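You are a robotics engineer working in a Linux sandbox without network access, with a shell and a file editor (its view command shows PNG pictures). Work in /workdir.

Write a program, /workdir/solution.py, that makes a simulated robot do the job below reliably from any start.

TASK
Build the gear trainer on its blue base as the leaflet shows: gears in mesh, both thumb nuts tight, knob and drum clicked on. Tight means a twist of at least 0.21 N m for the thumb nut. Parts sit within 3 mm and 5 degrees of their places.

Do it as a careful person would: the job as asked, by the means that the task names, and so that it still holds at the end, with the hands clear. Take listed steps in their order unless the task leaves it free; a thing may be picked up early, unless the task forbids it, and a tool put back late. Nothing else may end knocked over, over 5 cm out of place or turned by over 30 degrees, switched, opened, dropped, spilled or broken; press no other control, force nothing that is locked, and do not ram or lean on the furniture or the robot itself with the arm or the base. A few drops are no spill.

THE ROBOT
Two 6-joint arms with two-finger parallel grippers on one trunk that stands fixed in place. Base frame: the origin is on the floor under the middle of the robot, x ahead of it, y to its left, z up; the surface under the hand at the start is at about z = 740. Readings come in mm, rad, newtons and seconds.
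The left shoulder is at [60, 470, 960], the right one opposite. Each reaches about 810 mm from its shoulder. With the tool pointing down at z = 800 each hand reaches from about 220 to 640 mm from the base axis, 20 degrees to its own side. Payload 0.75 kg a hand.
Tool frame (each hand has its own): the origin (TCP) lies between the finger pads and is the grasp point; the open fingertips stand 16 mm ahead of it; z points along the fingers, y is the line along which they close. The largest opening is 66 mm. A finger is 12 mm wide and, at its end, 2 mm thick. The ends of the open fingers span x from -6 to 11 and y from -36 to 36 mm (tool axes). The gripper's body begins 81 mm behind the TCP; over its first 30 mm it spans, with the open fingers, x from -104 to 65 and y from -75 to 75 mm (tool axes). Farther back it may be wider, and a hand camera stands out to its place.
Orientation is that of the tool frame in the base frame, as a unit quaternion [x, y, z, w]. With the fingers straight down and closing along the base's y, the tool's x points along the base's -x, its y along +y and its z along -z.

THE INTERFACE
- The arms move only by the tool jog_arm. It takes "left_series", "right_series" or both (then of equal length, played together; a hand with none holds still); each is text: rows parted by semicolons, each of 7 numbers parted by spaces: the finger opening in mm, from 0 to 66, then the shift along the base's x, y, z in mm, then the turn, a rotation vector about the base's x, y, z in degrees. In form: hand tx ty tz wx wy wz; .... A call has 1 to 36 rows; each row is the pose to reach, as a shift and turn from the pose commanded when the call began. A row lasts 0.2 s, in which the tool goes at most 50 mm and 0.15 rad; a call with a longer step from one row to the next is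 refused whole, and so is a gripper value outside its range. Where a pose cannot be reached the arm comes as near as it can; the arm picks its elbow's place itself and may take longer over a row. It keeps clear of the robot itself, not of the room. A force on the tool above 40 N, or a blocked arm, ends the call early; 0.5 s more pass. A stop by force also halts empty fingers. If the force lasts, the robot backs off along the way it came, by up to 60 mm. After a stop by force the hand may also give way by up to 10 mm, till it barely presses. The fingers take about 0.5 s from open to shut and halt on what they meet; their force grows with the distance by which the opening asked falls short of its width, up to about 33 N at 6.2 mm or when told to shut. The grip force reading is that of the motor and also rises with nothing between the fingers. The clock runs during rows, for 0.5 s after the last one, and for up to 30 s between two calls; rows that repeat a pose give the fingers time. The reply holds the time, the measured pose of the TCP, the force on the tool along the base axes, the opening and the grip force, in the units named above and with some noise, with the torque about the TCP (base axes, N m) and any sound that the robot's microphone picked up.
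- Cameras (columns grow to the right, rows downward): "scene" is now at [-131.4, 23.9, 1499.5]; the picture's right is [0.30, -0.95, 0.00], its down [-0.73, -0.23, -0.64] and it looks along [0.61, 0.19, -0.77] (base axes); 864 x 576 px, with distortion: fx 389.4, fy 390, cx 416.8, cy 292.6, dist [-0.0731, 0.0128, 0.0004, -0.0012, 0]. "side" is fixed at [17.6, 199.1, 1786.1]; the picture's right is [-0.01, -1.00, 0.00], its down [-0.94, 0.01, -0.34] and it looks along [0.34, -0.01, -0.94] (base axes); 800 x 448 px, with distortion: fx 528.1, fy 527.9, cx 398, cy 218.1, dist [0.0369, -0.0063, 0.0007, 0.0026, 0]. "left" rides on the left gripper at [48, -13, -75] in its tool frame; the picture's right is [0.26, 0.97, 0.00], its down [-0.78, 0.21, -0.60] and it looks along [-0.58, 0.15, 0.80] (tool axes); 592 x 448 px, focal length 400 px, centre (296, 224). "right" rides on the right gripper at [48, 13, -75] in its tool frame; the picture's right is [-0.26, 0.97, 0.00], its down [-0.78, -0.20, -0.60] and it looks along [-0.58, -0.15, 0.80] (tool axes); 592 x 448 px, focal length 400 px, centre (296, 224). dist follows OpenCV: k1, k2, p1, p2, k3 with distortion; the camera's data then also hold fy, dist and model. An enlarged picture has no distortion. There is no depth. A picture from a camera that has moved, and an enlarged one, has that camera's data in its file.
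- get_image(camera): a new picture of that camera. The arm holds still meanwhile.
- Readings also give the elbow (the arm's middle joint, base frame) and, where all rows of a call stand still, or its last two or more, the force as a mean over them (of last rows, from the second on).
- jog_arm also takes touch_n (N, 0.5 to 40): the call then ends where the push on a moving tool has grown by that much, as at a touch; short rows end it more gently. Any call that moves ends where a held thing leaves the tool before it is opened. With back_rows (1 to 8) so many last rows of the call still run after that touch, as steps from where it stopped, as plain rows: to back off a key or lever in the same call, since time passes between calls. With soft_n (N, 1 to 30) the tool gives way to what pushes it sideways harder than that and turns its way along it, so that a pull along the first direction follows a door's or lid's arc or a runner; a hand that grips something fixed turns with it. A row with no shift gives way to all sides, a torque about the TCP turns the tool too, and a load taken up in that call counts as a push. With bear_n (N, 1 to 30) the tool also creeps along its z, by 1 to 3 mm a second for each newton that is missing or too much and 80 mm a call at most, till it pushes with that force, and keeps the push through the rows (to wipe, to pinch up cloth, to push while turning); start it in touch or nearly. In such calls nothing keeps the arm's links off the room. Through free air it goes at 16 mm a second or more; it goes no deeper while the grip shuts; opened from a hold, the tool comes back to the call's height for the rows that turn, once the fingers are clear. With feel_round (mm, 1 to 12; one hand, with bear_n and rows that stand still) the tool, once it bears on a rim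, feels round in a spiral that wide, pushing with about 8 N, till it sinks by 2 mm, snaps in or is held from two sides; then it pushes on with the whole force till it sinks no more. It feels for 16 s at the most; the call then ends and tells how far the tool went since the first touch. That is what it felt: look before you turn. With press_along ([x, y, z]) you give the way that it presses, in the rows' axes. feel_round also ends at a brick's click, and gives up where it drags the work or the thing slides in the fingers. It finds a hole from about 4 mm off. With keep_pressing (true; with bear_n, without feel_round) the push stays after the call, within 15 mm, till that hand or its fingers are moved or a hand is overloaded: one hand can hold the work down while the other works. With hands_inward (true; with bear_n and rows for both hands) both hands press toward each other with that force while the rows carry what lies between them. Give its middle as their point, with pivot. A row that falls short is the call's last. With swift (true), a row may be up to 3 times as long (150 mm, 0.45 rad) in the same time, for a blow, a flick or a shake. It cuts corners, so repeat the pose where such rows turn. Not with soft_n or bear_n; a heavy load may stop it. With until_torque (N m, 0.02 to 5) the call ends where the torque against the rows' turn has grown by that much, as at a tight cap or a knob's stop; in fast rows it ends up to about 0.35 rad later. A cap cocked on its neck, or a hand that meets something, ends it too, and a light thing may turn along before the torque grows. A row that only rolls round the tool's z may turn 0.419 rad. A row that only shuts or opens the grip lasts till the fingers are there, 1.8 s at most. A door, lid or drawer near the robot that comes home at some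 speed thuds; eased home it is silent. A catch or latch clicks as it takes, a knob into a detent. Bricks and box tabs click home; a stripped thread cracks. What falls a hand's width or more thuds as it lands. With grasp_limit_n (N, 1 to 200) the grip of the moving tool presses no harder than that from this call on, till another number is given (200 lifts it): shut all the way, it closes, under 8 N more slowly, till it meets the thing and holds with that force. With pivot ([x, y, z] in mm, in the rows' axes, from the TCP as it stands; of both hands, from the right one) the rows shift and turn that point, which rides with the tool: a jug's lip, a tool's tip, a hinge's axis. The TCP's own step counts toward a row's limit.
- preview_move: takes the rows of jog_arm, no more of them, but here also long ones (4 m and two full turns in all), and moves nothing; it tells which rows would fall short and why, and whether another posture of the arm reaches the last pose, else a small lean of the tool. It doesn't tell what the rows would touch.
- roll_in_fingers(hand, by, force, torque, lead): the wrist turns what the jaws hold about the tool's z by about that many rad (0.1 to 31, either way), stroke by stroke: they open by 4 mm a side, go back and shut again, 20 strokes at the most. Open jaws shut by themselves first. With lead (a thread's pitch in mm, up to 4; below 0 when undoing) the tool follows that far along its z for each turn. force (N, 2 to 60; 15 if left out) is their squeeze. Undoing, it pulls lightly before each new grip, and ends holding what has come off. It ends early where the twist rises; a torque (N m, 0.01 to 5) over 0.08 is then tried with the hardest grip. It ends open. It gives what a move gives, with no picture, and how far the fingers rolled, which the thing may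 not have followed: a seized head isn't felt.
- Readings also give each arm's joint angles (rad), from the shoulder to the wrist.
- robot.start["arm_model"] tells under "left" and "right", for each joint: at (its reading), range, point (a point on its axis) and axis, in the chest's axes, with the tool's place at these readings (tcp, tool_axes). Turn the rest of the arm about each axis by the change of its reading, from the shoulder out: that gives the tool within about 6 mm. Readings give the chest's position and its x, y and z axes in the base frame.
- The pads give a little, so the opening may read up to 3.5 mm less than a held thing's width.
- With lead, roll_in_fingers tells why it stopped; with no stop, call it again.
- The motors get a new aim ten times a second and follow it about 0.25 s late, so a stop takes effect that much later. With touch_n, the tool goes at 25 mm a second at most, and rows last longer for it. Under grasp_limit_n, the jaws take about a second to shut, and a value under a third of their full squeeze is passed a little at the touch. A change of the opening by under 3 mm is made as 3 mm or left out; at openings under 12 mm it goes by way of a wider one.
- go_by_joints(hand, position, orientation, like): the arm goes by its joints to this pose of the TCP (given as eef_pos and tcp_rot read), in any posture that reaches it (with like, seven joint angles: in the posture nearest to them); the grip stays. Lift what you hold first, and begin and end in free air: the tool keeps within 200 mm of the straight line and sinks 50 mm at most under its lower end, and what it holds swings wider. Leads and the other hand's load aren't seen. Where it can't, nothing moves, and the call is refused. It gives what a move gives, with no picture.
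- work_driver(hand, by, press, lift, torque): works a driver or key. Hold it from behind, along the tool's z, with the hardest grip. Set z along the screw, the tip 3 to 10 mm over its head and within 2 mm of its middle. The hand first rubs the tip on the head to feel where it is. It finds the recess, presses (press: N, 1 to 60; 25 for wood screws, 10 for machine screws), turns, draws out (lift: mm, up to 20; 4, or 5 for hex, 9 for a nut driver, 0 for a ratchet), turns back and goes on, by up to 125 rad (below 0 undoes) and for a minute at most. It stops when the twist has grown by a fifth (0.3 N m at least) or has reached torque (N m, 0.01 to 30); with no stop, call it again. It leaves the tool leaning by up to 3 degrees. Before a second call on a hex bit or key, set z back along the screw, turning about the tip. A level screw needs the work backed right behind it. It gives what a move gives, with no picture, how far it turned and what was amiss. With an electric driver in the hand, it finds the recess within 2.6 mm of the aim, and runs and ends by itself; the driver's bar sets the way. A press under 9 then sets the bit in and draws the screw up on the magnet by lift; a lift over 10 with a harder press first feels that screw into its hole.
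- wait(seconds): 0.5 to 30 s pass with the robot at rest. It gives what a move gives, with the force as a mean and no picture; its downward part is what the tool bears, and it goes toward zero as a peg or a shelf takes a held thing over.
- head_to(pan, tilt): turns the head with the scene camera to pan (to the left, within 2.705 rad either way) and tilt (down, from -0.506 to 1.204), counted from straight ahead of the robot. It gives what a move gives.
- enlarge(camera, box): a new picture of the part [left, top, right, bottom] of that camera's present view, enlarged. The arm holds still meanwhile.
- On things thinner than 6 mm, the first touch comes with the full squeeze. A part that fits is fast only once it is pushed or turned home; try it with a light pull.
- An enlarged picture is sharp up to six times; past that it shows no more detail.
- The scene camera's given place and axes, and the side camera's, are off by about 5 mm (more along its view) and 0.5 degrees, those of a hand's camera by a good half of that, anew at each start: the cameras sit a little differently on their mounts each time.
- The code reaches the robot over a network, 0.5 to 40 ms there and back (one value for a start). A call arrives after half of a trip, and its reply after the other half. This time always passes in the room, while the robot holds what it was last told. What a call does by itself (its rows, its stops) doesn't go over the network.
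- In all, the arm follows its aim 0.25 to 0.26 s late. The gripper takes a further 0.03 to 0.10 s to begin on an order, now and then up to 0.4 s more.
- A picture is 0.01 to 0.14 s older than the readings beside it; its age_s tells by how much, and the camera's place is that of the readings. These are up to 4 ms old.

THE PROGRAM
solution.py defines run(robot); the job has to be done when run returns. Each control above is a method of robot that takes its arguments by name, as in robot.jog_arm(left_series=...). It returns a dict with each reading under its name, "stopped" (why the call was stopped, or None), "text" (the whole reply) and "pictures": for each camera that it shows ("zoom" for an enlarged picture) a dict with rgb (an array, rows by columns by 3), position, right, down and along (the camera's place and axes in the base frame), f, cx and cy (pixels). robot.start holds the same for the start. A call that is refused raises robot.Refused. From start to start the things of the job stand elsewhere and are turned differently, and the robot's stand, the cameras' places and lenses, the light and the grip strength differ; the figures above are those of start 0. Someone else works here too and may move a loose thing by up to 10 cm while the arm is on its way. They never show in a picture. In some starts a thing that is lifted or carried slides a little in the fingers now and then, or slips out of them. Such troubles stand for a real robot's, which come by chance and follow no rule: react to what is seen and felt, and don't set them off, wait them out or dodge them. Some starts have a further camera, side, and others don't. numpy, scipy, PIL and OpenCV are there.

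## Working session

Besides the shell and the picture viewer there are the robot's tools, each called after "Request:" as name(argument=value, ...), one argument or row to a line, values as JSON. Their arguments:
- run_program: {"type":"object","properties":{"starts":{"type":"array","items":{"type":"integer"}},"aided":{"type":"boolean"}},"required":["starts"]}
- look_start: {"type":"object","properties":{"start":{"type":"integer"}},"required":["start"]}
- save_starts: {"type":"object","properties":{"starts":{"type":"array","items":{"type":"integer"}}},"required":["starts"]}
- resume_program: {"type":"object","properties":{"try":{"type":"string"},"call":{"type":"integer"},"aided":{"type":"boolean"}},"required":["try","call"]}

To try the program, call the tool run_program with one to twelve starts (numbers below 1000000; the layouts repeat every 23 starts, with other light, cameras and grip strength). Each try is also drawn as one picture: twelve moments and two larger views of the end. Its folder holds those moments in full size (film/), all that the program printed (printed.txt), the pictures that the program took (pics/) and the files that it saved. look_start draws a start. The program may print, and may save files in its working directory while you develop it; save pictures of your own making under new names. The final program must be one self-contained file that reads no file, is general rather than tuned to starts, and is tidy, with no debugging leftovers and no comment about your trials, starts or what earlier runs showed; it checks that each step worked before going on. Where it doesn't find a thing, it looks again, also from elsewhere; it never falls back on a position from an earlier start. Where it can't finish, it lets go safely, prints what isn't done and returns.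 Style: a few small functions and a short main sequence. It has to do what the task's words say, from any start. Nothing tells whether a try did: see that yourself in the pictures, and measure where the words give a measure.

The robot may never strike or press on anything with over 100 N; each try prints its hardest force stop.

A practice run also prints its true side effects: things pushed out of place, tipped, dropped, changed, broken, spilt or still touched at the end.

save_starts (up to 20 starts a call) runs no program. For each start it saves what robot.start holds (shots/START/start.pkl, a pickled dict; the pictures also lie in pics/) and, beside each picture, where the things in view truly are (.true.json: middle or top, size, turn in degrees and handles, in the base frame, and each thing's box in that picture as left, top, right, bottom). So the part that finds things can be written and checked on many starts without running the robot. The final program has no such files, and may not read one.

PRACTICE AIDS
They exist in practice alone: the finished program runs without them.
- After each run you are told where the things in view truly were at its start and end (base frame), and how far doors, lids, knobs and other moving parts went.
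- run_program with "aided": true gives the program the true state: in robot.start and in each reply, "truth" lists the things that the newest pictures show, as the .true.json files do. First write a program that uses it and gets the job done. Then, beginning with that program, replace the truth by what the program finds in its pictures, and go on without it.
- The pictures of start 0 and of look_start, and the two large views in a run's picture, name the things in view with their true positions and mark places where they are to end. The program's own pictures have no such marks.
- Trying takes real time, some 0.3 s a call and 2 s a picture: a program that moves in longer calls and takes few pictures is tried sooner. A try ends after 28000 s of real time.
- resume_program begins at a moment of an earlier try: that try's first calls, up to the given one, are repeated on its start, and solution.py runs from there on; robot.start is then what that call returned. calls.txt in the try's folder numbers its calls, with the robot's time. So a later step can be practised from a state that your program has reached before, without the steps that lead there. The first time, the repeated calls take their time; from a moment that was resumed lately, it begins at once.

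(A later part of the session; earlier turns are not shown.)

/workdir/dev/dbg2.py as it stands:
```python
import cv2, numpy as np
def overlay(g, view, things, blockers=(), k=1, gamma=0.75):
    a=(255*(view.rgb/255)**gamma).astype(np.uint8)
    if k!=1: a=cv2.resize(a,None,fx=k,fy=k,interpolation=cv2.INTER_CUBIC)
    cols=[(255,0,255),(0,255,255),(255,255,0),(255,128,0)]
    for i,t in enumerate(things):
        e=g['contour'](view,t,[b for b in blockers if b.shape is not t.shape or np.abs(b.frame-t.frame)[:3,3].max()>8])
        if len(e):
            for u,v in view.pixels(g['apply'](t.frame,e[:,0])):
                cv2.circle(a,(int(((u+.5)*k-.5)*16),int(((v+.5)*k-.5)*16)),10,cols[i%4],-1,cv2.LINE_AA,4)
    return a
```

```bash
cd /workdir && cat src/e_arm.py src/f_plan.py
```

```text
# ---------------------------------------------------------------- an arm

UPPER_ARM, FOREARM, HAND, KINK = 305.85, 300.0, 199.75, 0.19595
DOWN = pose(np.diag([-1.0, 1.0, -1.0]))
WIDE = 66.0
TIP = np.array([3.4, 0, 16.2])                                  # the middle of the fingertips, in the tool frame
STIFFNESS = np.array([43, 265, 227, 10.4, 37, 10.4]) * 1000     # of the joints, in N mm to the radian
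END_STOPS = np.array([3, 1.212, 3.05, 3, 2.15, 3])              # joint angles that are never commanded past
FIXED = spread([0.05, 0.05, 0.05, 0.02, 0.02, 0.02])
WANDER = spread([0.5, 0.5, 0.5, 0.15, 0.15, 0.15])              # what joint offsets don't explain of the tool's pose
PLAY = block_diag(np.diag(rad([0.4, 0.4, 0.4, 1.5, 1.5, 1.5]) ** 2), 4 * np.eye(3), WANDER)    # in a strange posture


def shoulder(hand):
    return np.array([60.0, -470.0 * SIDE[hand], 960.0])


def forward(hand, joints, about=None):
    """The tool's pose at the joint angles, and the shift and turn that each joint gives to a point."""
    roll, frame, points, axes = SIDE[hand] * Z, pose(place=shoulder(hand)), [], []
    links = zip((roll, Y, Y, roll, Y, roll), joints + (0, KINK, -KINK, 0, 0, 0), (0, UPPER_ARM, FOREARM, 0, 0, HAND))
    for axis, turned, length in links:
        points.append(frame[:3, 3])
        axes.append(frame[:3, :3] @ axis)
        frame = frame @ pose(turn(axis * turned)) @ shift(0, 0, length)
    about = frame[:3, 3] if about is None else about
    return frame, np.c_[np.cross(axes, about - np.array(points)), axes].T


def inverse(hand, tools):
    """The joint angles for tool poses. The elbow comes out nearly straight where they are out of reach."""
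    x, y, z = (tools[..., :3, 3] - HAND * tools[..., :3, 2] - shoulder(hand)).T
    cos = np.clip((x * x + y * y + z * z - UPPER_ARM ** 2 - FOREARM ** 2) / (2 * UPPER_ARM * FOREARM), -1, 0.995)
    swing, bend = np.arctan2(y, x), np.arccos(cos)
    dip = np.arctan2(np.hypot(x, y), z) - np.arctan2(FOREARM * np.sin(bend), UPPER_ARM + FOREARM * cos)
    forearm = Rotation.from_euler("ZY", np.stack([swing, dip + bend], -1)).as_matrix()
    wrist = (forearm.swapaxes(-1, -2) @ tools[..., :3, :3]).T
    joints = [swing, dip - KINK, bend + KINK, np.arctan2(wrist[2, 1], wrist[2, 0]),
              np.arccos(np.clip(wrist[2, 2], -1, 1)), np.arctan2(wrist[1, 2], -wrist[0, 2])]
    return np.stack(joints, -1) * np.array([SIDE[hand], 1, 1, SIDE[hand], 1, SIDE[hand]])


def aim_for(hand, joints, heading, force=(0, 0, 0)):
    """The pose to command so that the joints arrive, in spite of their sag and friction, and push with a force."""
    tool, slopes = forward(hand, joints)
    levers = forward(hand, joints, apply(tool, -110 * Z))[1][2] / 1000
    sag = levers * (0, 45, 30, 170, -50, 0)
    friction = np.array([1.8, max(-35 * levers[1] - 3, 9), 5.1, 1, 2.3, 0.5])
    aim = joints + (sag + friction * heading) / 1000 + force @ slopes[:3] / STIFFNESS
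    return forward(hand, np.minimum(aim, END_STOPS))[0]


def finger_sections(gap):
    """The cross sections of both fingers at the tip, the knuckle and the root."""
    sections = [(-1.6, 8.4, 0, 1.85, 16.2), (-18.2, 18.2, 4.5, 23.1, -32.5), (-25, 25, 5, 25, -62)]
    finger = np.array([[(x0, y0, z), (x1, y0, z), (x1, y1, z), (x0, y1, z)] for x0, x1, y0, y1, z in sections])
    return [(finger + gap / 2 * Y) * (1, side, 1) for side in (-1, 1)]


def fingers_shape(gap):
    shape = Shape("fingers")
    for tip, knuckle, root in finger_sections(gap):
        inward = -np.sign(tip[2, 1]) * Y
        shape.line(tip[0], knuckle[0], inward, inward, 1.5).line(tip[0], tip[1], inward, inward, 0.8)
        shape.line(tip[2], knuckle[2], X, X, 1.5).line(tip[1], tip[2], X, X, 0.5).solid(np.r_[tip, knuckle, root])
    return shape


def between(start, end, shares):
    step = step_between(start, end, start[:3, 3])
    return [nudged(start, step * share, start[:3, 3]) for share in shares]


def eased(count):
    return np.sin(np.arange(1, count + 1) / count * np.pi / 2) ** 2


class Arm:
    """Moves one arm in the bench's frame. Its camera keeps a Kalman estimate of the readings' errors."""

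    def __init__(self, robot, hand):
        self.robot, self.hand, side = robot, hand, SIDE[hand]
        self.errors = np.zeros(15)          # joint offsets, shift of the bench, and what is left at the tool
        self.doubt = block_diag(np.diag(rad([0.8, 0.8, 0.8, 2.5, 2.5, 2.5]) ** 2), 144 * np.eye(3), WANDER)
        axes = [[-0.256 * side, -0.776, -0.576], [0.967, -0.206 * side, -0.153 * side], [0, -0.596, 0.803]]
        self.mount = pose(Rotation.from_matrix(axes).as_matrix(), (48, 13 * side, -74.5))
        self.opening, self.load = WIDE, None            # a held thing's frame is given in the tool frame
        self.joints, self.snaps = None, []              # snaps: where the tool was when one was heard
        self.read(robot.start)
        self.aim = self.heading = self.unsure = None
        self.reset_aim()

    def reset_aim(self):
        """Takes the commanded pose to be the one that holds the arm where it is."""
        self.heading, self.unsure = np.zeros(6), 100.0
        self.aim = aim_for(self.hand, self.joints, self.heading)

    def read(self, reply):
        self.reply = reply
        place, quaternion = self.reading("eef_pos"), self.reading("tcp_rot")
        joints = inverse(self.hand, pose(Rotation.from_quat(quaternion).as_matrix(), place))
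        kept = 1.0 if self.joints is None else np.exp(-norm(joints - self.joints) / 0.25)
        fading = np.r_[np.ones(9), np.full(6, min(kept, 0.97))]
        self.joints, self.errors = joints, self.errors * fading
        self.doubt = self.doubt * np.outer(fading, fading)
        self.doubt[9:, 9:] += (1 - fading[-1] ** 2) * WANDER
        if any("snap" in line for line in reply.get("text", "").splitlines() if line.startswith("heard")):
            self.snaps.append(self.tool[:3, 3])

    def reading(self, name):
        return np.array(self.reply[f"{self.hand}_{name}"])

    @property
    def tool(self):
        tool = shift(*self.errors[6:9]) @ forward(self.hand, self.joints + self.errors[:6])[0]
        return nudged(tool, self.errors[9:], tool[:3, 3])

    @property
    def gap(self):
        return float(self.reading("finger_gap"))

    @property
    def roll(self):
        """The wrist's last joint, in degrees clockwise as seen from above."""
        return np.degrees(SIDE[self.hand] * (self.joints[5] + self.errors[5]))

    @property
    def held(self):
        return replace(self.load, frame=self.tool @ self.load.frame)

    def joints_for(self, tools):
        tools = np.array(tools)
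        tools[..., :3, :3] = turn(-self.errors[12:]) @ tools[..., :3, :3]
        tools[..., :3, 3] -= self.errors[6:9] + self.errors[9:12]
        return inverse(self.hand, tools) - self.errors[:6]

    def jog(self, aims, **options):
        """Plays commanded poses as rows. Tells whether they ran to their end."""
        for first in range(0, len(aims), 22):
            batch = aims[first:first + 22]
            steps = [step_between(self.aim, aim, self.aim[:3, 3]) for aim in batch]
            rows = "; ".join(" ".join(f"{v:.3f}" for v in (self.opening, *s[:3], *np.degrees(s[3:]))) for s in steps)
            self.read(self.robot.jog_arm(**{f"{self.hand}_series": rows}, **options))
            self.aim = batch[-1]
            halted = self.reply["stopped"] or "out of reach" in self.reply["text"]
            if halted:
                self.reset_aim()
            if self.load and self.gap < 5:
                name, self.load = self.load.shape.name, None
                raise Failed(f"the {name} slipped out of the fingers")
            if halted:
                return False
        return True

    def follow(self, tools, force=None, **options):
        """Runs through poses. Without a force the way is free, so a miss is put down to the aim."""
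        aims, first = [self.aim], self.joints
        last = first
        for joints in self.joints_for(tools):
            moves = abs(joints - last) > (0.0006, 0.001, 0.002, 0.002, 0.002, 0.002)
            self.heading, last = np.where(moves, np.sign(joints - last), self.heading), np.where(moves, joints, last)
            aim = aim_for(self.hand, joints, self.heading, np.zeros(3) if force is None else force)
            step = step_between(aims[-1], aim, aims[-1][:3, 3])
            count = int(max(norm(step[:3]) / 48, norm(step[3:]) / 0.14)) + 1
            aims += between(aims[-1], aim, np.arange(1, count + 1) / count)
        heading = self.heading  #dev
        done = self.jog(aims[1:] + aims[-1:], **options)
        miss = step_between(tools[-1], self.tool, tools[-1][:3, 3])
        note("move", self.hand, "free" if force is None else force, "miss", miss * (1, 1, 1, 57.3, 57.3, 57.3), "q", (joints - self.joints) * 1000, "hd", heading.astype(int), "F", self.reading("contact_force"), "gap", self.reading("finger_gap"), self.reply["stopped"] or "", level=2)  #dev
        record(self.hand, first, joints, inverse(self.hand, aim), self.joints, heading, force is None, self.reading('contact_force'), self.reading('ft_torque'), self.load and self.load.shape.name, len(aims), miss, self.unsure)  #dev
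        if done and force is None:
            self.unsure += 0.2 + (norm(joints - first) / 0.3) ** 2
            self.unsure /= 1 + self.unsure
            self.aim = nudged(self.aim, self.unsure * miss, self.aim[:3, 3])
        return done

    def move(self, target, pace=20.0, force=None, **options):
        """Goes straight to a pose, by pace mm to a row."""
        step = step_between(self.tool, target, self.tool[:3, 3])
        count = int(max(norm(step[:3]) / pace, norm(step[3:]) / 0.07)) + 2
        return self.follow(between(self.tool, target, eased(count)), force, **options)

    def set_fingers(self, opening, **options):
        self.opening = min(opening, WIDE)
        self.jog([self.aim] * 3, **options)

    def view(self):
        picture = self.robot.get_image(camera=self.hand)["pictures"][self.hand]
        return View(picture, self.tool @ self.mount)

    def blockers(self):
        fingers = Thing(fingers_shape(self.gap), self.tool)
        return [fingers, self.held] if self.load else [fingers]

    def find_mount(self, views):
        """Finds how the camera sits on the hand, by the outline of the open fingers."""
        fingers = Thing(fingers_shape(self.gap), np.eye(4))
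        fingers.shape.solids = []
        for view in views:
            view.frame = self.mount
        guesses = [replace(fingers, frame=shift(*self.mount[:3, 2] * farther)) for farther in range(-12, 13, 3)]
        doubt = spread([4, 4, 4, 0.3, 0.3, 0.3])
        match = best(fit(views, slide(view, guess, 10).thing, doubt, prior=fingers, reaches=(8, 5, 3, 2, 1.2))
                     for view, guess in product(views, guesses))
        note("mount", self.hand, match.score, match.thing.frame[:3, 3])  #dev
        self.mount = inv(match.thing.frame) @ self.mount

    def slopes(self, point):
        """How a point that rides with the tool shifts and turns with each of the errors."""
        lever = np.eye(6)
        lever[:3, 3:] = np.cross(np.eye(3), point - self.tool[:3, 3]).T
        joints = forward(self.hand, self.joints + self.errors[:6], point - self.errors[6:9])[1]
        return np.c_[joints, np.eye(6, 3), lever]

    def sight(self, view, thing, doubt, others, span=0.0, least=0.28):
        """Finds a thing in this hand's view and corrects the tool's pose by it. The match lacks a thing if it's poor."""
        tool, slopes = self.tool, self.slopes(thing.heart)
        view.frame = tool @ self.mount
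        own = slopes @ self.doubt @ slopes.T
        expected, blockers = own + doubt, self.blockers() + [other for other in others if other is not thing]
        guesses = scattered(view, thing, own) if np.trace(own[3:, 3:]) > rad(2) ** 2 else [thing]
        span = max(span, 2.5 * np.sqrt(np.trace(expected[:3, :3])))
        rough = ranked(slide(view, guess, span, blockers) for guess in guesses)
        reaches = (10, 6, 4, 2, 1.5, 1.2)[0 if span > 8 else 2:]
        match = best(fit([view], start.thing, expected, blockers, thing, reaches) for start in rough[:5])
        note("sight", self.hand, thing.shape.name, "span", span, "rough", rough[0].score, "score", match.score, "off", step_between(thing.frame, match.thing.frame, thing.heart) * (1, 1, 1, 57.3, 57.3, 57.3), picture=(view, [match.thing], blockers))  #dev
        if match.score < least:
            return replace(match, thing=None)
        gain = self.doubt @ slopes.T @ inv(expected)
        self.errors = self.errors + gain @ step_between(match.thing.frame, thing.frame, thing.heart)
        self.doubt = self.doubt - gain @ (expected - match.doubt) @ gain.T
        view.frame = self.tool @ self.mount
        return replace(match, thing=replace(thing, frame=self.tool @ inv(tool) @ match.thing.frame))

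    def take_bearing(self, view, base, others):
        """Corrects the tool's pose by the base. If that fits badly, the arm may be much farther off than thought."""
        score = self.sight(view, base, FIXED, others).score
        if score < 0.5:
            self.doubt = self.doubt + PLAY
            if not self.sight(view, base, FIXED, others, least=max(score, 0.25) + 0.2).thing:
                self.doubt = self.doubt - PLAY

    def sight_load(self, view, others):
        """Checks how the held thing sits in the fingers, and finds it again if it has slid. Tells if it was seen."""
        held, blockers, tip = self.held, self.blockers()[:1] + others, apply(self.tool, TIP)
        snug = spread([0.15, 0.1, 0.15, 0.25, 0.3, 3], self.tool)
        match = fit([view], held, snug, blockers)
        first = match.score  #dev
        if match.score < 0.5 and held.shape in GEARS:
            held = likeliest(view, lookalikes(held), 3, blockers, 1.1)
            match = best([match, fit([view], held, snug, blockers)])
        for degrees in (0, -8, 8, -16, 16, -24, 24)[:1 if match.score > 0.5 else None]:
            guess = replace(held, frame=nudged(held.frame, np.r_[0, 0, 0, self.tool[:3, 1] * rad(degrees)], tip))
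            slid = fit([view], slide(view, guess, 10, blockers).thing, spread([3, 0.4, 3, 1.5, 5, 4], self.tool),
                       blockers, guess, (8, 5, 3, 2, 1.5, 1.2))
            tipped = angle(held.frame[:3, 2], slid.thing.frame[:3, 2])
            match = best([match, replace(slid, score=slid.score - 0.1 - tipped / 350)])
        note("load", self.hand, held.shape.name, "first", first, "score", match.score, "off (tool)", np.kron(np.eye(2), self.tool[:3, :3].T) @ step_between(held.frame, match.thing.frame, held.heart) * (1, 1, 1, 57.3, 57.3, 57.3), picture=(view, [match.thing], blockers))  #dev
        if match.score > 0.2:
            self.load = replace(held, frame=inv(self.tool) @ match.thing.frame)
        return match.score > 0.2


# ---------------------------------------------------------------- planning

LOWEST, HIGHEST = np.array([[-2.9, -1.7, 0.2 + KINK, -2, 0.2, -2.85], [2.9, 1.205, 3, 2, 2.1, 2.85]])     # joint angles


def surface(corners, gap):
    """Points all over a four-sided patch."""
    a, b, c, d = np.asarray(corners, float)
    u, v = (np.linspace(0, 1, int(length / gap) + 2) for length in (max(norm(b - a), norm(c - d)), norm(d - a)))
    u, v = (grid.reshape(-1, 1) for grid in np.meshgrid(u, v))
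    return (a * (1 - u) + b * u) * (1 - v) + (d * (1 - u) + c * u) * v


@cache
def hand_points(gap):
    """Points on the fingertips, and points on the rest of the hand."""
    tips, rest = [], []
    for tip, knuckle, root in finger_sections(gap):
        middle = (tip + knuckle) / 2
        for points, one, other, pitch in ((tips, tip, middle, 4), (rest, middle, knuckle, 10), (rest, knuckle, root, 12)):
            points += [surface([one[k - 1], one[k], other[k], other[k - 1]], pitch) for k in range(4)]
    for low, high in (((-38, -75, -125), (38, 75, -81)), ((31, -30, -92), (65, 30, -58)),
                      ((-104, -25, -150), (-38, 25, -90)), ((-35, -35, -230), (35, 35, -125))):
        grid = np.stack(np.meshgrid(*map(np.linspace, low, high, np.subtract(high, low) // 16 + 2)), -1).reshape(-1, 3)
        rest.append(grid[((grid == low) | (grid == high)).any(1)])
    return [np.unique(np.concatenate(points).round(1), axis=0).astype(np.float32) for points in (tips, rest)]


class Relief:
    """The heights of all that stands on the bench, widened a little and widened much."""
    CORNER, SIZE = np.array([50, -850]), np.array([950, 1700])

    def __init__(self, things):
        heights = np.full(self.SIZE, TABLE, np.float32)
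        heights[:140] = 835                 # the robot's own deck
        for thing in things:
            cells = self.cells(apply(thing.frame, thing.shape.corners))
            patch = tuple(slice(low, high + 1) for low, high in zip(cells.min(0), cells.max(0)))
            points = np.dstack([*np.mgrid[patch] + self.CORNER[:, None, None], heights[patch]])
            heights[patch] = np.maximum(heights[patch], top_at([thing], points))
        self.maps = [cv2.dilate(heights, disc(width)) for width in (7, 17)]

    def cells(self, points):
        return np.clip((points[..., :2] - self.CORNER + 0.5).astype(np.int32), 0, self.SIZE - 1)

    def over(self, frames, points, wide=True, level=False):
        """For each frame, by how much the points that ride with it (or the table under them) are above everything."""
        result = []
        for batch in np.array_split(np.float32(frames), len(frames) // 1000 + 1):
            placed = np.float32(points) @ batch[:, :3, :3].swapaxes(1, 2) + batch[:, None, :3, 3]
            cells = self.cells(placed)
            result.append(((TABLE if level else placed[..., 2]) - self.maps[wide][cells[..., 0], cells[..., 1]]).min(1))
        return np.concatenate(result)

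    def room(self, tools, gap):
        tips, rest = hand_points(round(gap))
        return np.minimum(self.over(tools, tips, False), self.over(tools, rest) - 3)


def strain(arm, tools, leeway=0.0):
    """How awkward each pose is for the arm, or infinity where it can't work in it."""
    joints = arm.joints_for(tools)
    _, q2, q3, q4, q5, q6 = joints.T
    bend, lean = q3 - KINK, np.arccos(np.clip(-tools[:, 2, 2], -1, 1))
    able = ((joints > LOWEST - leeway) & (joints < HIGHEST + leeway)).all(1)
    cost = (30 * ramp(bend, 0.45, 0.2) + 2 * ramp(bend, 0.9, 0.4) ** 2 + (lean / 0.6) ** 2 + 0.3 * q4 ** 2 + 0.1 * q6 ** 2
            + 14 * ramp(q2, 1.1, 1.205) ** 2 + 3 * ramp(q5, 0.6, 0.2) + 2 * ramp(abs(q6), 2.4, 2.85)
            + 2 * ramp(-tools[:, 2, 0], 0.25, 0.8))
    return np.where(able, cost, np.inf)


def rate(arm, tools, relief, gap):
    """The cost of working at each pose with the fingers that far open."""
    cost = np.full(len(tools), np.inf)
    able = (abs(tools[:, 2, 1]) < 0.52) & (tools[:, 2, 2] < -0.36)
    if not able.any():
        return cost
    cost[able] = strain(arm, tools[able]) + (tools[able, 2, 1] / 0.22) ** 2
    able = np.isfinite(cost)
    cost[able] += np.where(relief.room(tools[able], gap) > 0.3, 0, np.inf)
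    return cost


@dataclass(eq=False)
class Grip:
    tool: np.ndarray        # in the part's frame
    width: float
    cost: float
    final: bool             # whether the part can be fitted in this grip


@cache
def grips(shape):
    """The ways to pinch a part, but for turns about its axis."""
    result = []
    pitches = range(-50, 51, 10) if shape is BRIDGE else range(-100, 101, 5) if shape in GEARS else range(-180, 180, 5)
    for (y, z, reach, width), pitch, roll in product(shape.holds, pitches, (0, -7, 7) if shape is BRIDGE else [0]):
        sin, cos = np.sin(rad(pitch)), np.cos(rad(pitch))
        reach = reach if cos > 0 else min(reach, shape.corners[:, 2].max() - z - 1.5)
        aside, deeper = 3.5 * np.clip(2.3 * sin * cos, -1, 1), 4 * sin ** 4
        lower = (reach - (5 - abs(aside)) * abs(sin) - deeper * abs(cos) - 0.2 * abs(roll)) * np.clip(2.5 * cos, -1, 1)
        tool = (shift(0, y, z - lower) @ spin(Z, 90) @ spin(X, roll) @ spin(Y, pitch) @ DOWN
                @ shift(*aside * X + deeper * Z - TIP))
        result.append(Grip(tool, width, (y / 20) ** 2 + abs(roll) / 3, abs(y) < 50))
    return result


def alike(shape, frame, fine=True):
    """The frames that differ from a part's by a turn that doesn't matter to the fingers."""
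    turns = (0, 180) if shape is BRIDGE else range(0, 360, 5 if fine else 30)
    if shape is not BRIDGE and abs(frame[2, 2]) < 0.98:
        frame = frame @ spin(Z, np.degrees(np.arctan2(-frame[2, 0], frame[2, 1])))
        turns = np.add.outer((0, 180), range(-30, 31, 10) if fine else [0]).ravel()
    return np.array([frame @ spin(Z, degrees) for degrees in turns])


def rate_grips(choices, shape, frames, relief, slack):
    """The cost of each choice of arm and grip for each frame of a part, and its tool pose for the first frame."""
    turned = [alike(shape, frame, len(frames) == 1) for frame in frames]
    starts, first, turned = np.cumsum([0, *map(len, turned[:-1])]), turned[0], np.concatenate(turned)
    costs = np.array([rate(arm, turned @ grip.tool, relief, min(grip.width + slack, WIDE)) + grip.cost / 2
                      for arm, grip in choices])
    tools = [first[cost[:len(first)].argmin()] @ grip.tool for cost, (_, grip) in zip(costs, choices)]
    return np.minimum.reduceat(costs, starts, axis=1).T, tools


def resting_places(bench, shape, relief, rack=True):
    """Frames in which a part can be put down for a new grip, and how risky each is."""
    places = np.array(list(product(range(260, 580, 45), np.arange(-360, 361, 45) + bench.base.frame[1, 3] / 2, [0])))
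    steady = shape.tilts[:2] if shape in GEARS else shape.tilts
    ways = [lying(shape, tilt, heading, TABLE * Z).frame for tilt in steady
            for heading in (range(0, 180, 30) if shape is BRIDGE else range(0, 360, 45) if tilt % 180 else [0])]
    frames = np.array([shift(*place) @ way for way in ways for place in places])
    frames = frames[relief.over(frames, shape.points * 1.2 - 0.2 * shape.heart, level=True) >= 0]
    risks = np.where(frames[:, 2, 2] > 0.99, 8.0 * (shape in GEARS), 3.0)
    if shape in GEARS and rack:
        holes = np.array([bench.rack.frame @ shift(x, y, 6) for x, y in RACK_HOLES])
        holes = holes[relief.over(holes, shape.points[shape.points[:, 2] > 17]) > 0]
        frames, risks = np.r_[frames, holes], np.r_[risks, np.zeros(len(holes))]
    return frames, risks


def pick_costs(arms, thing, things):
    """For each choice of arm and grip: the cost of picking a thing up, the tool's pose and the fingers' slack."""
    choices = list(product(arms, grips(thing.shape)))
    relief = Relief([other for other in things if other is not thing or not thing.overhangs])
    (wide, wide_tools), (narrow, narrow_tools) = (rate_grips(choices, thing.shape, [thing.frame], relief, slack)
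                                                  for slack in (18, 9))
    return np.minimum(wide, narrow + 3)[0], [(one, 18) if roomy else (other, 9) for one, other, roomy
                                             in zip(wide_tools, narrow_tools, (wide <= narrow + 3)[0])]


@dataclass
class Leg:
    """One pick, and where the part then goes."""
    thing: Thing
    arm: Arm
    grip: Grip
    tool: np.ndarray
    slack: float
    target: np.ndarray
    cost: float
    last: bool


def plan(bench, thing, goal, later=None):
    """The first leg of the cheapest way to bring a part to its goal, with up to three changes of grip.

    If later lists what will be built before the part's turn, it's only brought to where it can wait.
    """
    shape = thing.shape
    choices = list(product(bench.arms, grips(shape)))
    picks, approaches = pick_costs(bench.arms, thing, bench.things)
    relief = Relief([other for other in bench.things if other is not thing] + (later or []))
    fits = 1.5 * rate_grips(choices, shape, [goal], relief, 6)[0] + [0 if grip.final else np.inf for _, grip in choices]
    onward, targets = fits + (0 if later is None else np.inf), goal[None]
    if np.isfinite(picks.min()) and (picks + onward).min() > 14:
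        frames, risks = resting_places(bench, shape, relief)
        stops = rate_grips(choices, shape, frames, relief, 22)[0]
        after = (stops + fits).min(1) + risks + 10
        for _ in range(2):
            after = np.minimum(after, (stops + (stops + after[:, None]).min(0)).min(1) + risks + 10)
        onward, targets = np.r_[onward, stops + after[:, None]], np.r_[targets, frames]
    total = picks + onward
    target, choice = np.unravel_index(total.argmin(), total.shape)
    return Leg(thing, *choices[choice], *approaches[choice], targets[target], total.min(), target == 0)


def in_the_way(bench, thing):
    """A loose neighbour that keeps the hands from a thing, or None."""
    near = sorted((other for other in bench.loose() if other is not thing), key=lambda other: norm(other.heart - thing.heart))
    for count in range(min(len(near), 4) + 1):
        if np.isfinite(pick_costs(bench.arms, thing, [t for t in bench.things if t not in near[:count]])[0].min()):
            return near[count - 1] if count else None


def shut_in_by(bench, part):
    """The loose things of other kinds that the hands could hardly get at once a part is fitted."""
    for thing in bench.loose():
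        if thing.shape is not part.shape and norm(thing.heart - part.heart) < 320:
            fixed = [other for other in bench.things if other is thing or not other.loose]
            after = pick_costs(bench.arms, thing, fixed + [part])[0].min()
            if after > 9 and after > pick_costs(bench.arms, thing, fixed)[0].min() + 3:
                yield thing
```

```bash
cd /workdir && cat src/g_skills.py
```

```text
# ---------------------------------------------------------------- moving about

TOUCH = np.zeros(3)         # as a force: the way may not be free, but no push is wanted


def raised(frame, height):
    return shift(0, 0, height) @ frame


def travel(arm, target, relief):
    """Goes up, across and down, high enough for the hand and what it holds."""
    start, goal, here = arm.joints, arm.joints_for(target), arm.tool
    way = target[:3, 3] - here[:3, 3]
    shares = np.r_[0, eased(int(max(norm(way) / 28, abs(goal - start).max() / 0.09)) + 2)]
    across = np.array([forward(arm.hand, start + (goal - start) * share + arm.errors[:6])[0] for share in shares])
    across[:, :3, 3] = here[:3, 3] + np.outer(shares, way)
    room = relief.room(across, max(arm.gap, arm.opening))
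    if arm.load:
        room = np.minimum(room, relief.over(across @ arm.load.frame, arm.load.shape.points))
    far = norm(way[:2]) > 100
    across[:, 2, 3] = max((across[:, 2, 3] + np.maximum(15 + 7 * far - room, 0)).max(), (TABLE + 115) * far)
    up, down = (between(a, b, eased(int(abs(a[2, 3] - b[2, 3]) / 18) + 2))
                for a, b in ((here, across[0]), (across[-1], target)))
    if not arm.follow([*up, *across, *down]):
        raise Failed(f"the {arm.hand} arm was stopped on its way")


def parked(arm):
    return shift(300, -520 * SIDE[arm.hand], 1000) @ DOWN


def park(bench, busy=None):
    """Takes the arms, but for a busy one, out of each other's way and out of the scene camera's view."""
    for arm in bench.arms:
        if arm is not busy and norm((arm.tool - parked(arm))[:3, 3]) > 50:
            travel(arm, parked(arm), Relief(bench.things))


def pointing(arm, place, lean, roll=0):
    """A tool pose at a place, with the fingers down but leaning away from the shoulder."""
    outward = np.degrees(np.arctan2(*(place - shoulder(arm.hand))[1::-1]))
    return shift(*place) @ spin(Z, outward) @ spin(Y, -lean) @ spin(Z, roll) @ DOWN


def viewpoint(arm, place, relief, roll=0, distances=(150, 200, 250)):
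    """The cost and the pose of the best stand for a hand whose camera is to see a place."""
    tools = np.array([pointing(arm, place, lean, roll) @ shift(25, 0, -far)
                      for lean, far in product(range(0, 61, 10), distances)])
    costs = strain(arm, tools) + norm(tools[:, :3, 3] - place, axis=1) / 50
    costs[relief.room(tools, WIDE) < 30] = np.inf
    return costs.min(), tools[costs.argmin()]


def calibrate(bench, arm):
    """Looks at the base from three sides, to find the errors of the arm's readings and of its camera's mount."""
    park(bench, arm)
    relief, views, seen = Relief(bench.things), [arm.view()], 0
    for roll in (0, 75, -75, 35, -35):
        cost, tool = viewpoint(arm, bench.base.heart, relief, roll)
        if np.isfinite(cost) and seen < 3:
            travel(arm, tool, relief)
            views.append(arm.view())
            if not seen:
                arm.find_mount(views)
            seen += all(arm.sight(views[-1], bench.base, FIXED, bench.things, least=0.5).thing for _ in range(2))
    note("calibrated", arm.hand, np.degrees(arm.errors[:6]), arm.errors[6:12], "sd", np.sqrt(np.diag(arm.doubt)) * np.r_[[57.3] * 6, [1] * 6, [57.3] * 3])  #dev
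    if not seen:
        raise Failed(f"the {arm.hand} hand's camera doesn't find the base")


def look_from_over(bench, place, distances):
    """Takes the hand that suits best to where its camera sees a place. Gives its arm, or None."""
    relief = Relief(bench.things)
    (cost, tool), arm = min(((viewpoint(arm, place, relief, 0, distances), arm) for arm in bench.arms),
                            key=lambda choice: choice[0][0])
    if np.isfinite(cost):
        park(bench, arm)
        arm.opening = WIDE
        travel(arm, tool, relief)
        return arm


def look_round(bench):
    """Looks for missing parts: with the scene camera, then from place to place with the hands' cameras."""
    park(bench)
    bench.survey()
    for y, x in product((0, 170, 340, -170, -340), (120, -120)):
        if not any(map(bench.missing, PARTS)):
            return
        note("look round", [shape.name for shape in PARTS if bench.missing(shape)], x, y)  #dev
        if arm := look_from_over(bench, apply(bench.base.frame, (x, y, 0)), (230, 280)):
            bench.search([arm.view()], arm.blockers())


# ---------------------------------------------------------------- handling parts

def turned_like(thing, frame):
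    """A part's frame, turned about its own z to be as like another frame as can be, unless that turn matters."""
    if thing.shape is BRIDGE:
        return max(alike(BRIDGE, thing.frame), key=lambda turned: turned[:3, 0] @ frame[:3, 0])
    return pose(turn_between(frame[:3, 2], thing.frame[:3, 2]) @ frame[:3, :3], thing.frame[:3, 3])


def home_in(arm, target, tolerance):
    """Goes to a pose again and again, till the joints' friction leaves only a small miss."""
    for attempt in range(9):
        arm.move(target, 6)
        if norm((arm.tool - target)[:3, 3] * (1, 1, 0.6)) < tolerance + attempt ** 2 / 18:
            return
    raise Failed(f"the {arm.hand} hand can't get to its place")


def pick(bench, leg):
    """Looks at a part from afar and from close by, and pinches it."""
    arm, thing, tool = leg.arm, leg.thing, leg.tool
    park(bench, arm)
    relief = Relief(bench.things)
    arm.opening = min(leg.grip.width + leg.slack, WIDE)
    out = -tool[:3, 2] if thing.overhangs else Z
    for back, up, across in ((90, 0, 4), (0, 22, 1)):
        lookout = shift(*up * out) @ tool @ shift(0, 0, -back)
        travel(arm, raised(lookout, max(15 - relief.room(lookout[None], arm.opening)[0], 0)), relief)
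        level = thing.tilt % 178 < 2
        doubt = spread([across, across, 0.3, 0.2, 0.2, 5] if level else [across, across, 1.5, 4, 4, 6])
        view, others = arm.view(), [other for other in bench.things if other is not thing]
        guess = likeliest(view, lookalikes(thing), 3 * across, others + arm.blockers(), 1.1)
        seen = arm.sight(view, guess, doubt, others, 5 * across).thing
        if seen is None:
            bench.things.remove(thing)
            bench.ghosts.append(thing)
            bench.search([view], arm.blockers())
            raise Failed(f"the {thing.shape.name} isn't where it was")
        tool = turned_like(seen, thing.frame) @ inv(thing.frame) @ tool
        moved, thing.frame = norm(seen.heart - thing.heart), seen.frame
        if moved > 15:
            raise Failed(f"the {thing.shape.name} has moved")
    home_in(arm, shift(*12 * out) @ tool, 2.5)
    home_in(arm, tool, 1.3)
    load = inv(arm.tool) @ thing.frame
    off_middle = apply(load, apply(inv(thing.frame) @ tool, TIP))[1]
    arm.set_fingers(0)
    note("gripped", thing.shape.name, "gap", arm.gap, "force", arm.reading("gripper_force"), "in tool", load[:3, 3], "planned", inv(leg.grip.tool)[:3, 3])  #dev
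    bench.things.remove(thing)
    if not -4.5 < arm.gap - leg.grip.width < 2:
        arm.set_fingers(leg.grip.width + leg.slack)
        raise Failed(f"the fingers missed the {thing.shape.name}")
    arm.load = replace(thing, frame=shift(0, -off_middle, 0) @ load)


def bring(arm, frame, pace=6, force=None, **options):
    return arm.move(frame @ inv(arm.load.frame), pace, force, **options)


def height_over(arm, frame):
    return arm.held.frame[2, 3] - frame[2, 3]


def best_turn(arm, goal, relief):
    """The held part's goal, turned about its own z so as to suit the hand."""
    goals = np.array([goal @ spin(Z, degrees) for degrees in range(0, 360, 180 if arm.load.shape is BRIDGE else 5)])
    tools = goals @ inv(arm.load.frame)
    clash = np.maximum(0.3 - relief.room(tools, arm.gap + 6), 0)
    costs = strain(arm, tools, 0.02) + (tools[:, 2, 1] / 0.22) ** 2 + 10 * (clash > 0) + 20 * clash
    costs += 0.12 * norm(arm.joints_for(tools) - arm.joints, axis=1) ** 2
    note("turn", costs.min(), "clash", clash[costs.argmin()])  #dev
    if costs.min() > 120:
        raise Failed(f"the {arm.load.shape.name} can't be put down in this grip")
    return goals[costs.argmin()]


def hover(bench, arm, goal, heights, must_see=True):
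    """Brings the held part over a goal at falling heights, looking at each. Gives the goal turned like the part."""
    relief, grip = Relief(bench.things), arm.load.frame
    goal = best_turn(arm, goal, relief)
    for height in heights:
        target = raised(goal, height) @ inv(arm.load.frame)
        travel(arm, target, relief) if height == heights[0] else home_in(arm, target, 2.5)
        view, rack = arm.view(), bench.rack
        arm.take_bearing(view, bench.base, bench.things)
        if norm(goal[:3, 3] - rack.heart) < 62:
            seen = arm.sight(view, rack, spread([1.5, 1.5, 0.3, 0.1, 0.1, 0.7]), bench.things).thing or rack
            goal, rack.frame = seen.frame @ inv(rack.frame) @ goal, seen.frame
        if not arm.sight_load(view, bench.things) and must_see:
            raise Failed(f"the {arm.load.shape.name} isn't to be seen in the fingers")
        slid = step_between(grip, arm.load.frame, TIP)
        if norm(slid[:3]) > 3.5 or angle(grip[:3, 2], arm.load.frame[:3, 2]) > 6:
            return hover(bench, arm, goal, heights, must_see)
        goal = turned_like(replace(arm.load, frame=goal), arm.held.frame)
    return goal


def jiggle(arm, frame, radius):
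    """Twists the held part to and fro about a frame, and leads it round a small circle."""
    twist = {RED: 20, GREEN: 12, BRIDGE: 1}.get(arm.load.shape, 5)
    sways = np.sin(np.linspace(0, np.pi, 20))[:, None] ** 0.5 * circle(20)
    frames = [shift(*radius * sway) @ frame @ spin(Z, twist * sway[1]) for sway in np.nan_to_num(sways)]
    arm.follow([frame @ inv(arm.load.frame) for frame in frames], TOUCH)


def sink(arm, goal, entry):
    """Lowers the held part in stages, and jiggles it where it sticks. Tells whether it got down."""
    for height in [*np.arange(entry - 4.5, 4, -11), -3]:
        bring(arm, raised(goal, height), 3, TOUCH)
        for radius in (0, 2, None):
            left = height_over(arm, goal)
            note("sink", "aim", height, "at", step_between(goal, arm.held.frame, goal[:3, 3]) * (1, 1, 1, 57.3, 57.3, 57.3), "F", arm.reading("contact_force"))  #dev
            if left < max(height + 2.5 + 2 * (height < entry - 10), 2.2):
                break
            if radius is None:
                return left < min(4.5, entry - 3)
            felt = shift(*(arm.held.frame - goal)[:2, 3], 0) @ goal
            jiggle(arm, raised(goal if radius else felt, max(height, left - 5)), radius)
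            goal = felt if arm.load.shape is PILLAR and left < entry - 4 else goal
            bring(arm, raised(goal, height), 3, TOUCH)
    return True


def insert(bench, arm, goal, entry):
    """Fits the held part, which meets its hole or shaft at the height entry. Gives the frame that it ends in."""
    for swung, across in ((0, 0), (2.5, 0), (-2.5, 0), (0, 2), (0, -2)):
        goal = hover(bench, arm, goal, (entry + 24, entry + 10))
        aside = swung * unit(np.cross(arm.tool[:3, 1], Z)) + across * unit(arm.tool[:3, 1] * (1, 1, 0))
        home_in(arm, shift(*aside) @ raised(goal, entry + 2.5) @ inv(arm.load.frame), 0.7)
        if sink(arm, shift(*aside) @ goal, entry):
            return goal
        bring(arm, raised(goal, entry + 24), 5)
    raise Failed(f"the {arm.load.shape.name} doesn't go in")


def release(bench, arm, frame):
    """Lets go of the held part, which is expected to stay in the frame, and rises from it."""
    thing = replace(arm.load, frame=frame)
    arm.move(arm.tool, force=TOUCH)
    arm.load = None
    arm.set_fingers(arm.gap + 10)
    bench.things.append(thing)
    arm.move(raised(arm.tool, 25), 8)
    return thing


def set_down(bench, arm, frame):
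    """Puts the held part on the table or into the rack."""
    if frame[2, 2] > 0.99 and frame[2, 3] > TABLE + 3:
        return release(bench, arm, insert(bench, arm, frame, 16))
    frame = hover(bench, arm, frame, (28, 14), must_see=False)
    home_in(arm, raised(frame, 4) @ inv(arm.load.frame), 2)
    bring(arm, raised(frame, -2), 2, TOUCH)
    return release(bench, arm, frame)


def set_aside(bench, arm):
    """Puts whatever the hand holds down in the best place on the table."""
    shape, relief = arm.load.shape, Relief(bench.things)
    frames, risks = resting_places(bench, shape, relief, rack=False)
    across = arm.load.frame[1]          # the line along which the fingers close, in the part's frame
    grip = Grip(spin(Z, -np.degrees(np.arctan2(across[1], across[0]))) @ inv(arm.load.frame), arm.gap, 0, False)
    costs = rate_grips([(arm, grip)], shape, frames, relief, 12)[0][:, 0] + risks
    set_down(bench, arm, frames[costs.argmin()])


def look_at(bench, arm, thing, rises=(0,)):
    """Looks for a part on the trainer, at several heights over where it should be. Gives it as seen, or None."""
    view = arm.view()
    arm.take_bearing(view, bench.base, bench.things)
    doubt = spread([0.7, 0.7, 5, 1.5, 1.5, 1 if thing.shape is BRIDGE else 8])
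    others = [other for other in bench.things if other is not thing]
    guesses = [replace(guess, frame=raised(guess.frame, rise)) for guess in lookalikes(thing) for rise in rises]
    guess = likeliest(view, guesses, 3, others + arm.blockers(), 1.1)
    return arm.sight(view, guess, doubt, others, least=0.45 if thing.shape is BRIDGE else 0.33).thing
```

```bash
cd /workdir && cat src/h_job.py; cat dev/hooks.py; cat dev/build.py
```

```text
# ---------------------------------------------------------------- fastening

THREAD = 1.25       # the studs' pitch
STROKE = 155        # how far the wrist rolls to either side, in degrees
FIRM = (0.36, 0.3, 0.27)    # twists in N m that show a nut tight if read in one, two or three grips


def stand_over(bench, thing, place, opening):
    """Brings the hand that suits best over a place on a fitted part, and looks at it. Gives the arm and its lean."""
    choices = list(product(bench.arms, (0, 2, 4, 6) if thing.shape is NUT else range(0, 36, 5)))
    tools = [raised(pointing(arm, place, lean), 22) @ shift(*-TIP) for arm, lean in choices]
    costs = [strain(arm, tool[None])[0] + 6 * lean * (thing.shape is NUT) for (arm, lean), tool in zip(choices, tools)]
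    if not np.isfinite(min(costs)):
        raise Failed(f"no hand reaches the {thing.shape.name}")
    arm, lean = choices[np.argmin(costs)]
    note("over", thing.shape.name, arm.hand, lean, min(costs))  #dev
    park(bench, arm)
    arm.opening = opening
    travel(arm, tools[np.argmin(costs)], Relief(bench.things))
    if look_at(bench, arm, thing, (-4, 0, 4)) is None:
        raise Failed(f"the {thing.shape.name} isn't to be seen on the trainer")
    return arm, lean


def twist_home(arm):
    """Twists the held nut on by degrees, till it resists well. Gives the twist that it has borne."""
    borne = 0.0
    for _ in range(6):
        arm.jog([arm.aim @ spin(Z, 1.3)] * 3)
        borne = max(borne, arm.reading("ft_torque")[2])
        note("twist", arm.roll, "T", arm.reading("ft_torque") * 100, "gap", arm.gap)  #dev
        if borne > FIRM[0]:
            break
    return borne


def screw_on(arm, nut, home, at):
    """Turns the held nut till the wrist is at its end or the nut resists. Gives the twist that it has borne."""
    seated = (nut.frame - home)[2, 3] < 0.4
    while arm.gap > 24:
        if seated and (borne := twist_home(arm)) > 0.2:
            return borne
        if arm.roll > STROKE - 8:
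            break
        start, height = arm.roll, (nut.frame - home)[2, 3]
        turns = np.cumsum(np.minimum(0.3 * np.arange(1, 22) ** 1.7, 7.5 if height > 2 else 4.5))
        free = arm.follow([at(start + turned, height - 1.5 - THREAD * turned / 360)
                           for turned in np.unique(np.minimum(turns, STROKE - start))], TOUCH, until_torque=0.15)
        nut.frame = raised(home, max(height - THREAD * (arm.roll - start) / 360, 0))
        note("stroke", 0, "to", arm.roll, "height", height, "felt", apply(arm.tool, TIP)[2] - home[2, 3] - 4.5, "T", arm.reading("ft_torque") * 100, "gap", arm.gap, "free", free)  #dev
        seated = not free or arm.reading("ft_torque")[2] > 0.17 or (nut.frame - home)[2, 3] < 0.1
    return 0.0


def tighten(bench, nut, home):
    """Turns a nut down its stud, stroke by stroke. Tells whether it ends on the bridge and tight."""
    arm, lean = stand_over(bench, nut, apply(nut.frame, 4.5 * Z), 42)

    def at(roll, rise):
        return pointing(arm, apply(home, (4.5 + rise) * Z), lean, -roll) @ shift(*-TIP)

    twists, tight, held = [], False, True
    while held and not tight and len(twists) < 13:
        height = (nut.frame - home)[2, 3]
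        arm.follow([at(roll, height + 5) for roll in np.linspace(arm.roll, -STROKE, int(arm.roll + STROKE) // 8 + 3)])
        home_in(arm, at(-STROKE, height), 1.6)
        arm.set_fingers(0)
        twists.append(screw_on(arm, nut, home, at))
        tight, held = any(sum(twist > least for twist in twists) > k for k, least in enumerate(FIRM)), arm.gap > 24
        arm.set_fingers(42)
    arm.move(raised(arm.tool, 20), 8)
    seen = look_at(bench, arm, nut, (-3, 0, 3))
    note("FAST", tight, np.array(twists) * 100, "counted", (nut.frame - home)[2, 3], "seen", seen and (seen.frame - home)[:3, 3])  #dev
    return tight and seen is not None and min(seen.frame[2, 3], nut.frame[2, 3]) < home[2, 3] + 2.5


def click_on(bench, cap, home):
    """Presses on the knob or the drum with the shut fingers, harder and harder, till it snaps on."""
    def snapped():
        return any(norm(place - cap.heart) < 40 for arm in bench.arms for place in arm.snaps)

    if not snapped():
        top = apply(cap.frame, 17 * Z)
        arm, lean = stand_over(bench, cap, top, WIDE)
        lowest = TIP + 5 * X * (lean > 0)           # leaning fingers press with the edge of their tips
        tool = pointing(arm, top, lean) @ shift(*-lowest)
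        arm.set_fingers(0)
        home_in(arm, raised(tool, 5), 1.2)
        for force in (0, 8, 15, 21, 26, 30, 36, 46):
            free = arm.move(raised(tool, -3), 2, -force * Z)
            note("push", force, apply(arm.tool, lowest) - top, arm.reading("contact_force"), arm.reply["stopped"])  #dev
            if snapped() or not free:
                break
        arm.move(raised(tool, 20), 5, TOUCH)
    return snapped()


# ---------------------------------------------------------------- the job

MOST_TROUBLES = 6       # in one step


@dataclass
class Step:
    shape: Shape
    y: float                    # along the base
    z: float                    # to which the part's underside sinks without force
    meets: float                # the height at which it meets its hole or shaft
    fasten: callable = None
    home: float = None          # the height at which it is fast
    fitted: Thing = None

    def part(self, bench):
        return Thing(self.shape, bench.base.frame @ shift(0, self.y, self.z))


def leaflet_steps():
    return [
        *(Step(BUSH, y, 9, 18) for y in (0, PITCH, -PITCH)),
        Step(WHITE, 0, 10, 26), Step(RED, PITCH, 10, 26), Step(GREEN, -PITCH, 10, 26),
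        *(Step(PILLAR, y, 18, 85.3) for y in (STUD, -STUD)),
        Step(BRIDGE, 0, 61, 85.3),
        Step(BUSH, 0, 62, 82), Step(BUSH, PITCH, 62, 95), Step(BUSH, -PITCH, 62, 95),
        *(Step(NUT, y, 78.5, 85.3, tighten, 71) for y in (STUD, -STUD)),
        Step(KNOB, PITCH, 83.5, 95, click_on, 82.5), Step(DRUM, -PITCH, 83.5, 95, click_on, 82.5),
    ]


def move_to_wait(bench, thing, todo):
    """Takes a part to where it can wait for its turn. Tells whether there was a way."""
    its_turn = max(k for k, step in enumerate(todo) if step.shape is thing.shape)
    *later, part = (step.part(bench) for step in todo[:its_turn + 1])
    leg = plan(bench, thing, part.frame, later)
    note("WAIT", thing.shape.name, thing.heart, leg.arm.hand, leg.cost, leg.target[:3, 3])  #dev
    if np.isfinite(leg.cost):
        pick(bench, leg)
        set_down(bench, leg.arm, leg.target)
    return np.isfinite(leg.cost)


def fetch(bench, todo):
    """Gets the next step's part into a hand that can fit it, by as many changes of grip as that takes."""
    part = todo[0].part(bench)
    for _ in range(8):
        if not bench.loose(part.shape):
            raise Failed(f"no {part.shape.name} is to be found")
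        leg = min((plan(bench, thing, part.frame) for thing in bench.loose(part.shape)), key=lambda leg: leg.cost)
        note("LEG", part.shape.name, todo[0].y, leg.thing.heart, "tilt", leg.thing.tilt, leg.arm.hand, leg.cost, "last" if leg.last else leg.target[:3, 3], "lean", angle(leg.tool[:3, 2], -Z) * np.sign(leg.tool[2, 0]), "slack", leg.slack)  #dev
        if not np.isfinite(leg.cost):
            obstacles = filter(None, (in_the_way(bench, thing) for thing in bench.loose(part.shape)))
            if not any(move_to_wait(bench, obstacle, todo) for obstacle in obstacles):
                break
            continue
        pick(bench, leg)
        if leg.last:
            return leg.arm
        set_down(bench, leg.arm, leg.target)
    raise Failed(f"no hand can bring the {part.shape.name} to its place")


def check_place(bench, arm, step, rises=(0,)):
    """Looks whether a step's part is in its place, and notes it as fitted, as still loose or as missing."""
    part = step.part(bench)
    seen = look_at(bench, arm, part, rises)
    if seen:
        aside, rise = norm((seen.heart - part.heart)[:2]), (seen.heart - part.heart)[2]
        seen.loose = aside > 2.5 or seen.tilt > 4 or rise > (4 if step.fasten else 2.5)
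        note("NOT HOME" if seen.loose else "DONE", step.shape.name, aside, rise, seen.tilt)  #dev
        step.fitted = None if seen.loose else part
        bench.things.append(step.fitted or seen)


def fit_part(bench, todo):
    """Puts the next step's part in its place, after fetching any parts that it would shut in."""
    step, part = todo[0], todo[0].part(bench)
    for thing in list(shut_in_by(bench, part)):
        if obstacle := in_the_way(bench, thing):
            move_to_wait(bench, obstacle, todo)
        move_to_wait(bench, thing, todo)
    arm = fetch(bench, todo)
    bench.things.remove(release(bench, arm, insert(bench, arm, part.frame, step.meets - step.z)))
    check_place(bench, arm, step)
    if not step.fitted:
        raise Failed(f"the {step.shape.name} isn't in its place")


def fasten_part(bench, step):
    home = bench.base.frame @ shift(0, step.y, step.home)
    if not step.fasten(bench, step.fitted, home):
        raise Failed(f"the {step.shape.name} isn't fast")
    step.fitted.frame = home


def empty_hands(bench):
    for arm in bench.arms:
        if arm.load:
            set_aside(bench, arm)


def recover(bench, step):
    """Empties the hands and finds lost parts, which may also have dropped into their place."""
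    empty_hands(bench)
    if bench.missing(step.shape) and not step.fitted:
        part = step.part(bench)
        if arm := look_from_over(bench, part.heart, (90, 120, 150)):
            check_place(bench, arm, step, np.arange(0, step.meets - step.z + 3, 4))
    if any(map(bench.missing, PARTS)):
        look_round(bench)


def build(bench, todo):
    """Works the steps off the list, trying each of them several times."""
    troubles = 0
    while todo:
        checkpoint(bench, todo)  #dev
        try:
            if troubles:
                recover(bench, todo[0])
            if not todo[0].fitted:
                fit_part(bench, todo)
            if todo[0].fasten:
                fasten_part(bench, todo[0])
            todo.pop(0)
            troubles = 0
        except (Failed, bench.robot.Refused) as trouble:
            print("Trying again:", trouble)
            note("TROUBLE", trouble)  #dev
            troubles += 1
            if troubles > MOST_TROUBLES:
                raise


def get_ready(bench):
    """Clears the view, finds the base and the parts, and calibrates both arms against the base."""
    for arm in bench.arms:
        arm.move(parked(arm), 28)
    bench.find_fixtures()
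    bench.survey()
    for arm in bench.arms:
        calibrate(bench, arm)
    if any(map(bench.missing, PARTS)):
        look_round(bench)


def withdraw(bench):
    """Puts down whatever is still held, and takes the hands clear."""
    for action in (empty_hands, empty_hands, park, park):
        with suppress(Failed, bench.robot.Refused):
            action(bench)


def run(robot):
    bench, todo = Bench(robot, [Arm(robot, hand) for hand in HANDS]), leaflet_steps()
    try:
        get_ready(bench)
        build(bench, todo)
    except (Failed, robot.Refused) as trouble:
        print(f"Not finished, as {trouble}. Still to do:", ", ".join(step.shape.name for step in todo))
    withdraw(bench)
    bench.zoom(bench.base.heart, (70, 150, 110))  #dev
# appended to practice builds only
import sys, time, pickle, traceback, os
sys.path.insert(0, '/workdir/dev')
from dbg2 import overlay
np.set_printoptions(linewidth=400, suppress=True, precision=1)
_S = dict(n=0, t=0.0, pic=0, t0=time.time(), c0=time.process_time())
def note(*words, level=1, picture=None):
    tail = ''
    if picture is not None:
        _S['pic'] += 1
        view, things, blockers = picture
        cv2.imwrite(f"ov{_S['pic']:03d}.jpg", overlay(globals(), view, things, blockers)[..., ::-1], [1, 88]); tail = f" [ov{_S['pic']:03d} n{_S['n']}]"
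        with open('views.pkl', 'ab') as f: pickle.dump((_S['pic'], _S['n'], view.frame, view.f, view.centre, [(t.shape.name, t.frame) for t in things], [(t.shape.name, t.frame) for t in blockers]), f)
    with open('log.txt', 'a') as f:
        f.write(f"{'  ' * (level - 1)}c{_S['n']} t{_S['t']:.0f} " + ' '.join(f'{w:.2f}' if isinstance(w, (float, np.floating)) or getattr(w, 'shape', 1) == () else str(w) for w in words) + tail + '\n')
def record(*row):
    with open('moves.pkl', 'ab') as f: pickle.dump(row, f)
_SHAPES = {s.name: s for s in (*PARTS, BASE, RACK, LEAFLET)}
def _flat(t): return t and (t.shape.name, t.frame, t.loose)
def _full(t): return t and Thing(_SHAPES[t[0]], t[1], t[2])
def checkpoint(bench, todo):
    arms = [{**{k: v for k, v in vars(a).items() if k not in ('robot', 'reply')}, 'load': _flat(a.load)} for a in bench.arms]
    rest = {k: v for k, v in vars(bench).items() if k not in ('robot', 'arms', 'things', 'base', 'rack', 'ghosts')}
    pickle.dump((arms, rest, [_flat(t) for t in bench.things], len(todo), _S['t']), open(f"ck{_S['n']:04d}.pkl", 'wb'))
    note('CHECKPOINT', 16 - len(todo), 'cpu', time.process_time() - _S['c0'])
def restore(robot, path):
    arms, rest, things, left, _ = pickle.load(open(path, 'rb'))
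    bench = object.__new__(Bench); bench.ghosts = []; vars(bench).update(rest, robot=robot, things=[_full(t) for t in things], arms=[])
    bench.base, bench.rack = bench.things[:2]
    for state in arms:
        arm = object.__new__(Arm); arm.snaps = []; vars(arm).update(state, robot=robot, reply=robot.start, load=_full(state['load'])); bench.arms.append(arm)
    return bench, leaflet_steps()[16 - left:]
_USUAL = ('left_', 'right_', 'chest', 'head', 'time', 'left joints', 'right joints', 'stops so far')
class Counting:
    def __init__(self, robot):
        self._robot, self.start, self.Refused = robot, robot.start, robot.Refused
    def __getattr__(self, name):
        def call(**kw):
            r = getattr(self._robot, name)(**kw)
            _S['n'] += 1; _S['t'] = r.get('time', _S['t'])
            for line in r.get('text', '').splitlines() if name not in ('get_image', 'enlarge') else ():
                if line.strip() and not line.startswith(_USUAL): note('TEXT', line[:300])
            return r
        return call
_run = run
def run(robot):
    try: _run(Counting(robot))
    except Exception: note('CRASH', traceback.format_exc()); print('CRASH')
    note('END real', time.time() - _S['t0'], 'cpu', time.process_time() - _S['c0'])

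def resume(path, steps=16):
    def go(robot):
        bench, todo = restore(robot, path)
        try: build(bench, todo[:steps] if steps < 0 else todo)
        except Failed as e: print('GAVE UP', e)
        park(bench)
        bench.zoom(bench.base.heart, (70, 150, 110))
    return go
if 'RESUME' in globals(): _run = resume(RESUME)
import sys, glob, re
# usage: build.py [final | experiment.py]
arg = sys.argv[1] if len(sys.argv) > 1 else None
s = ''.join(open(f).read() for f in sorted(glob.glob('/workdir/src/*.py')))
if arg == 'final':
    s = ''.join(l for l in s.splitlines(True) if not l.rstrip().endswith('#dev')).rstrip() + '\n'
else:
    s += (open(arg).read() if arg else '') + '\n' + open('/workdir/dev/hooks.py').read()
open('/workdir/solution.py', 'w').write(s); compile(s, 'solution.py', 'exec'); print(len(s.splitlines()), 'lines')
```

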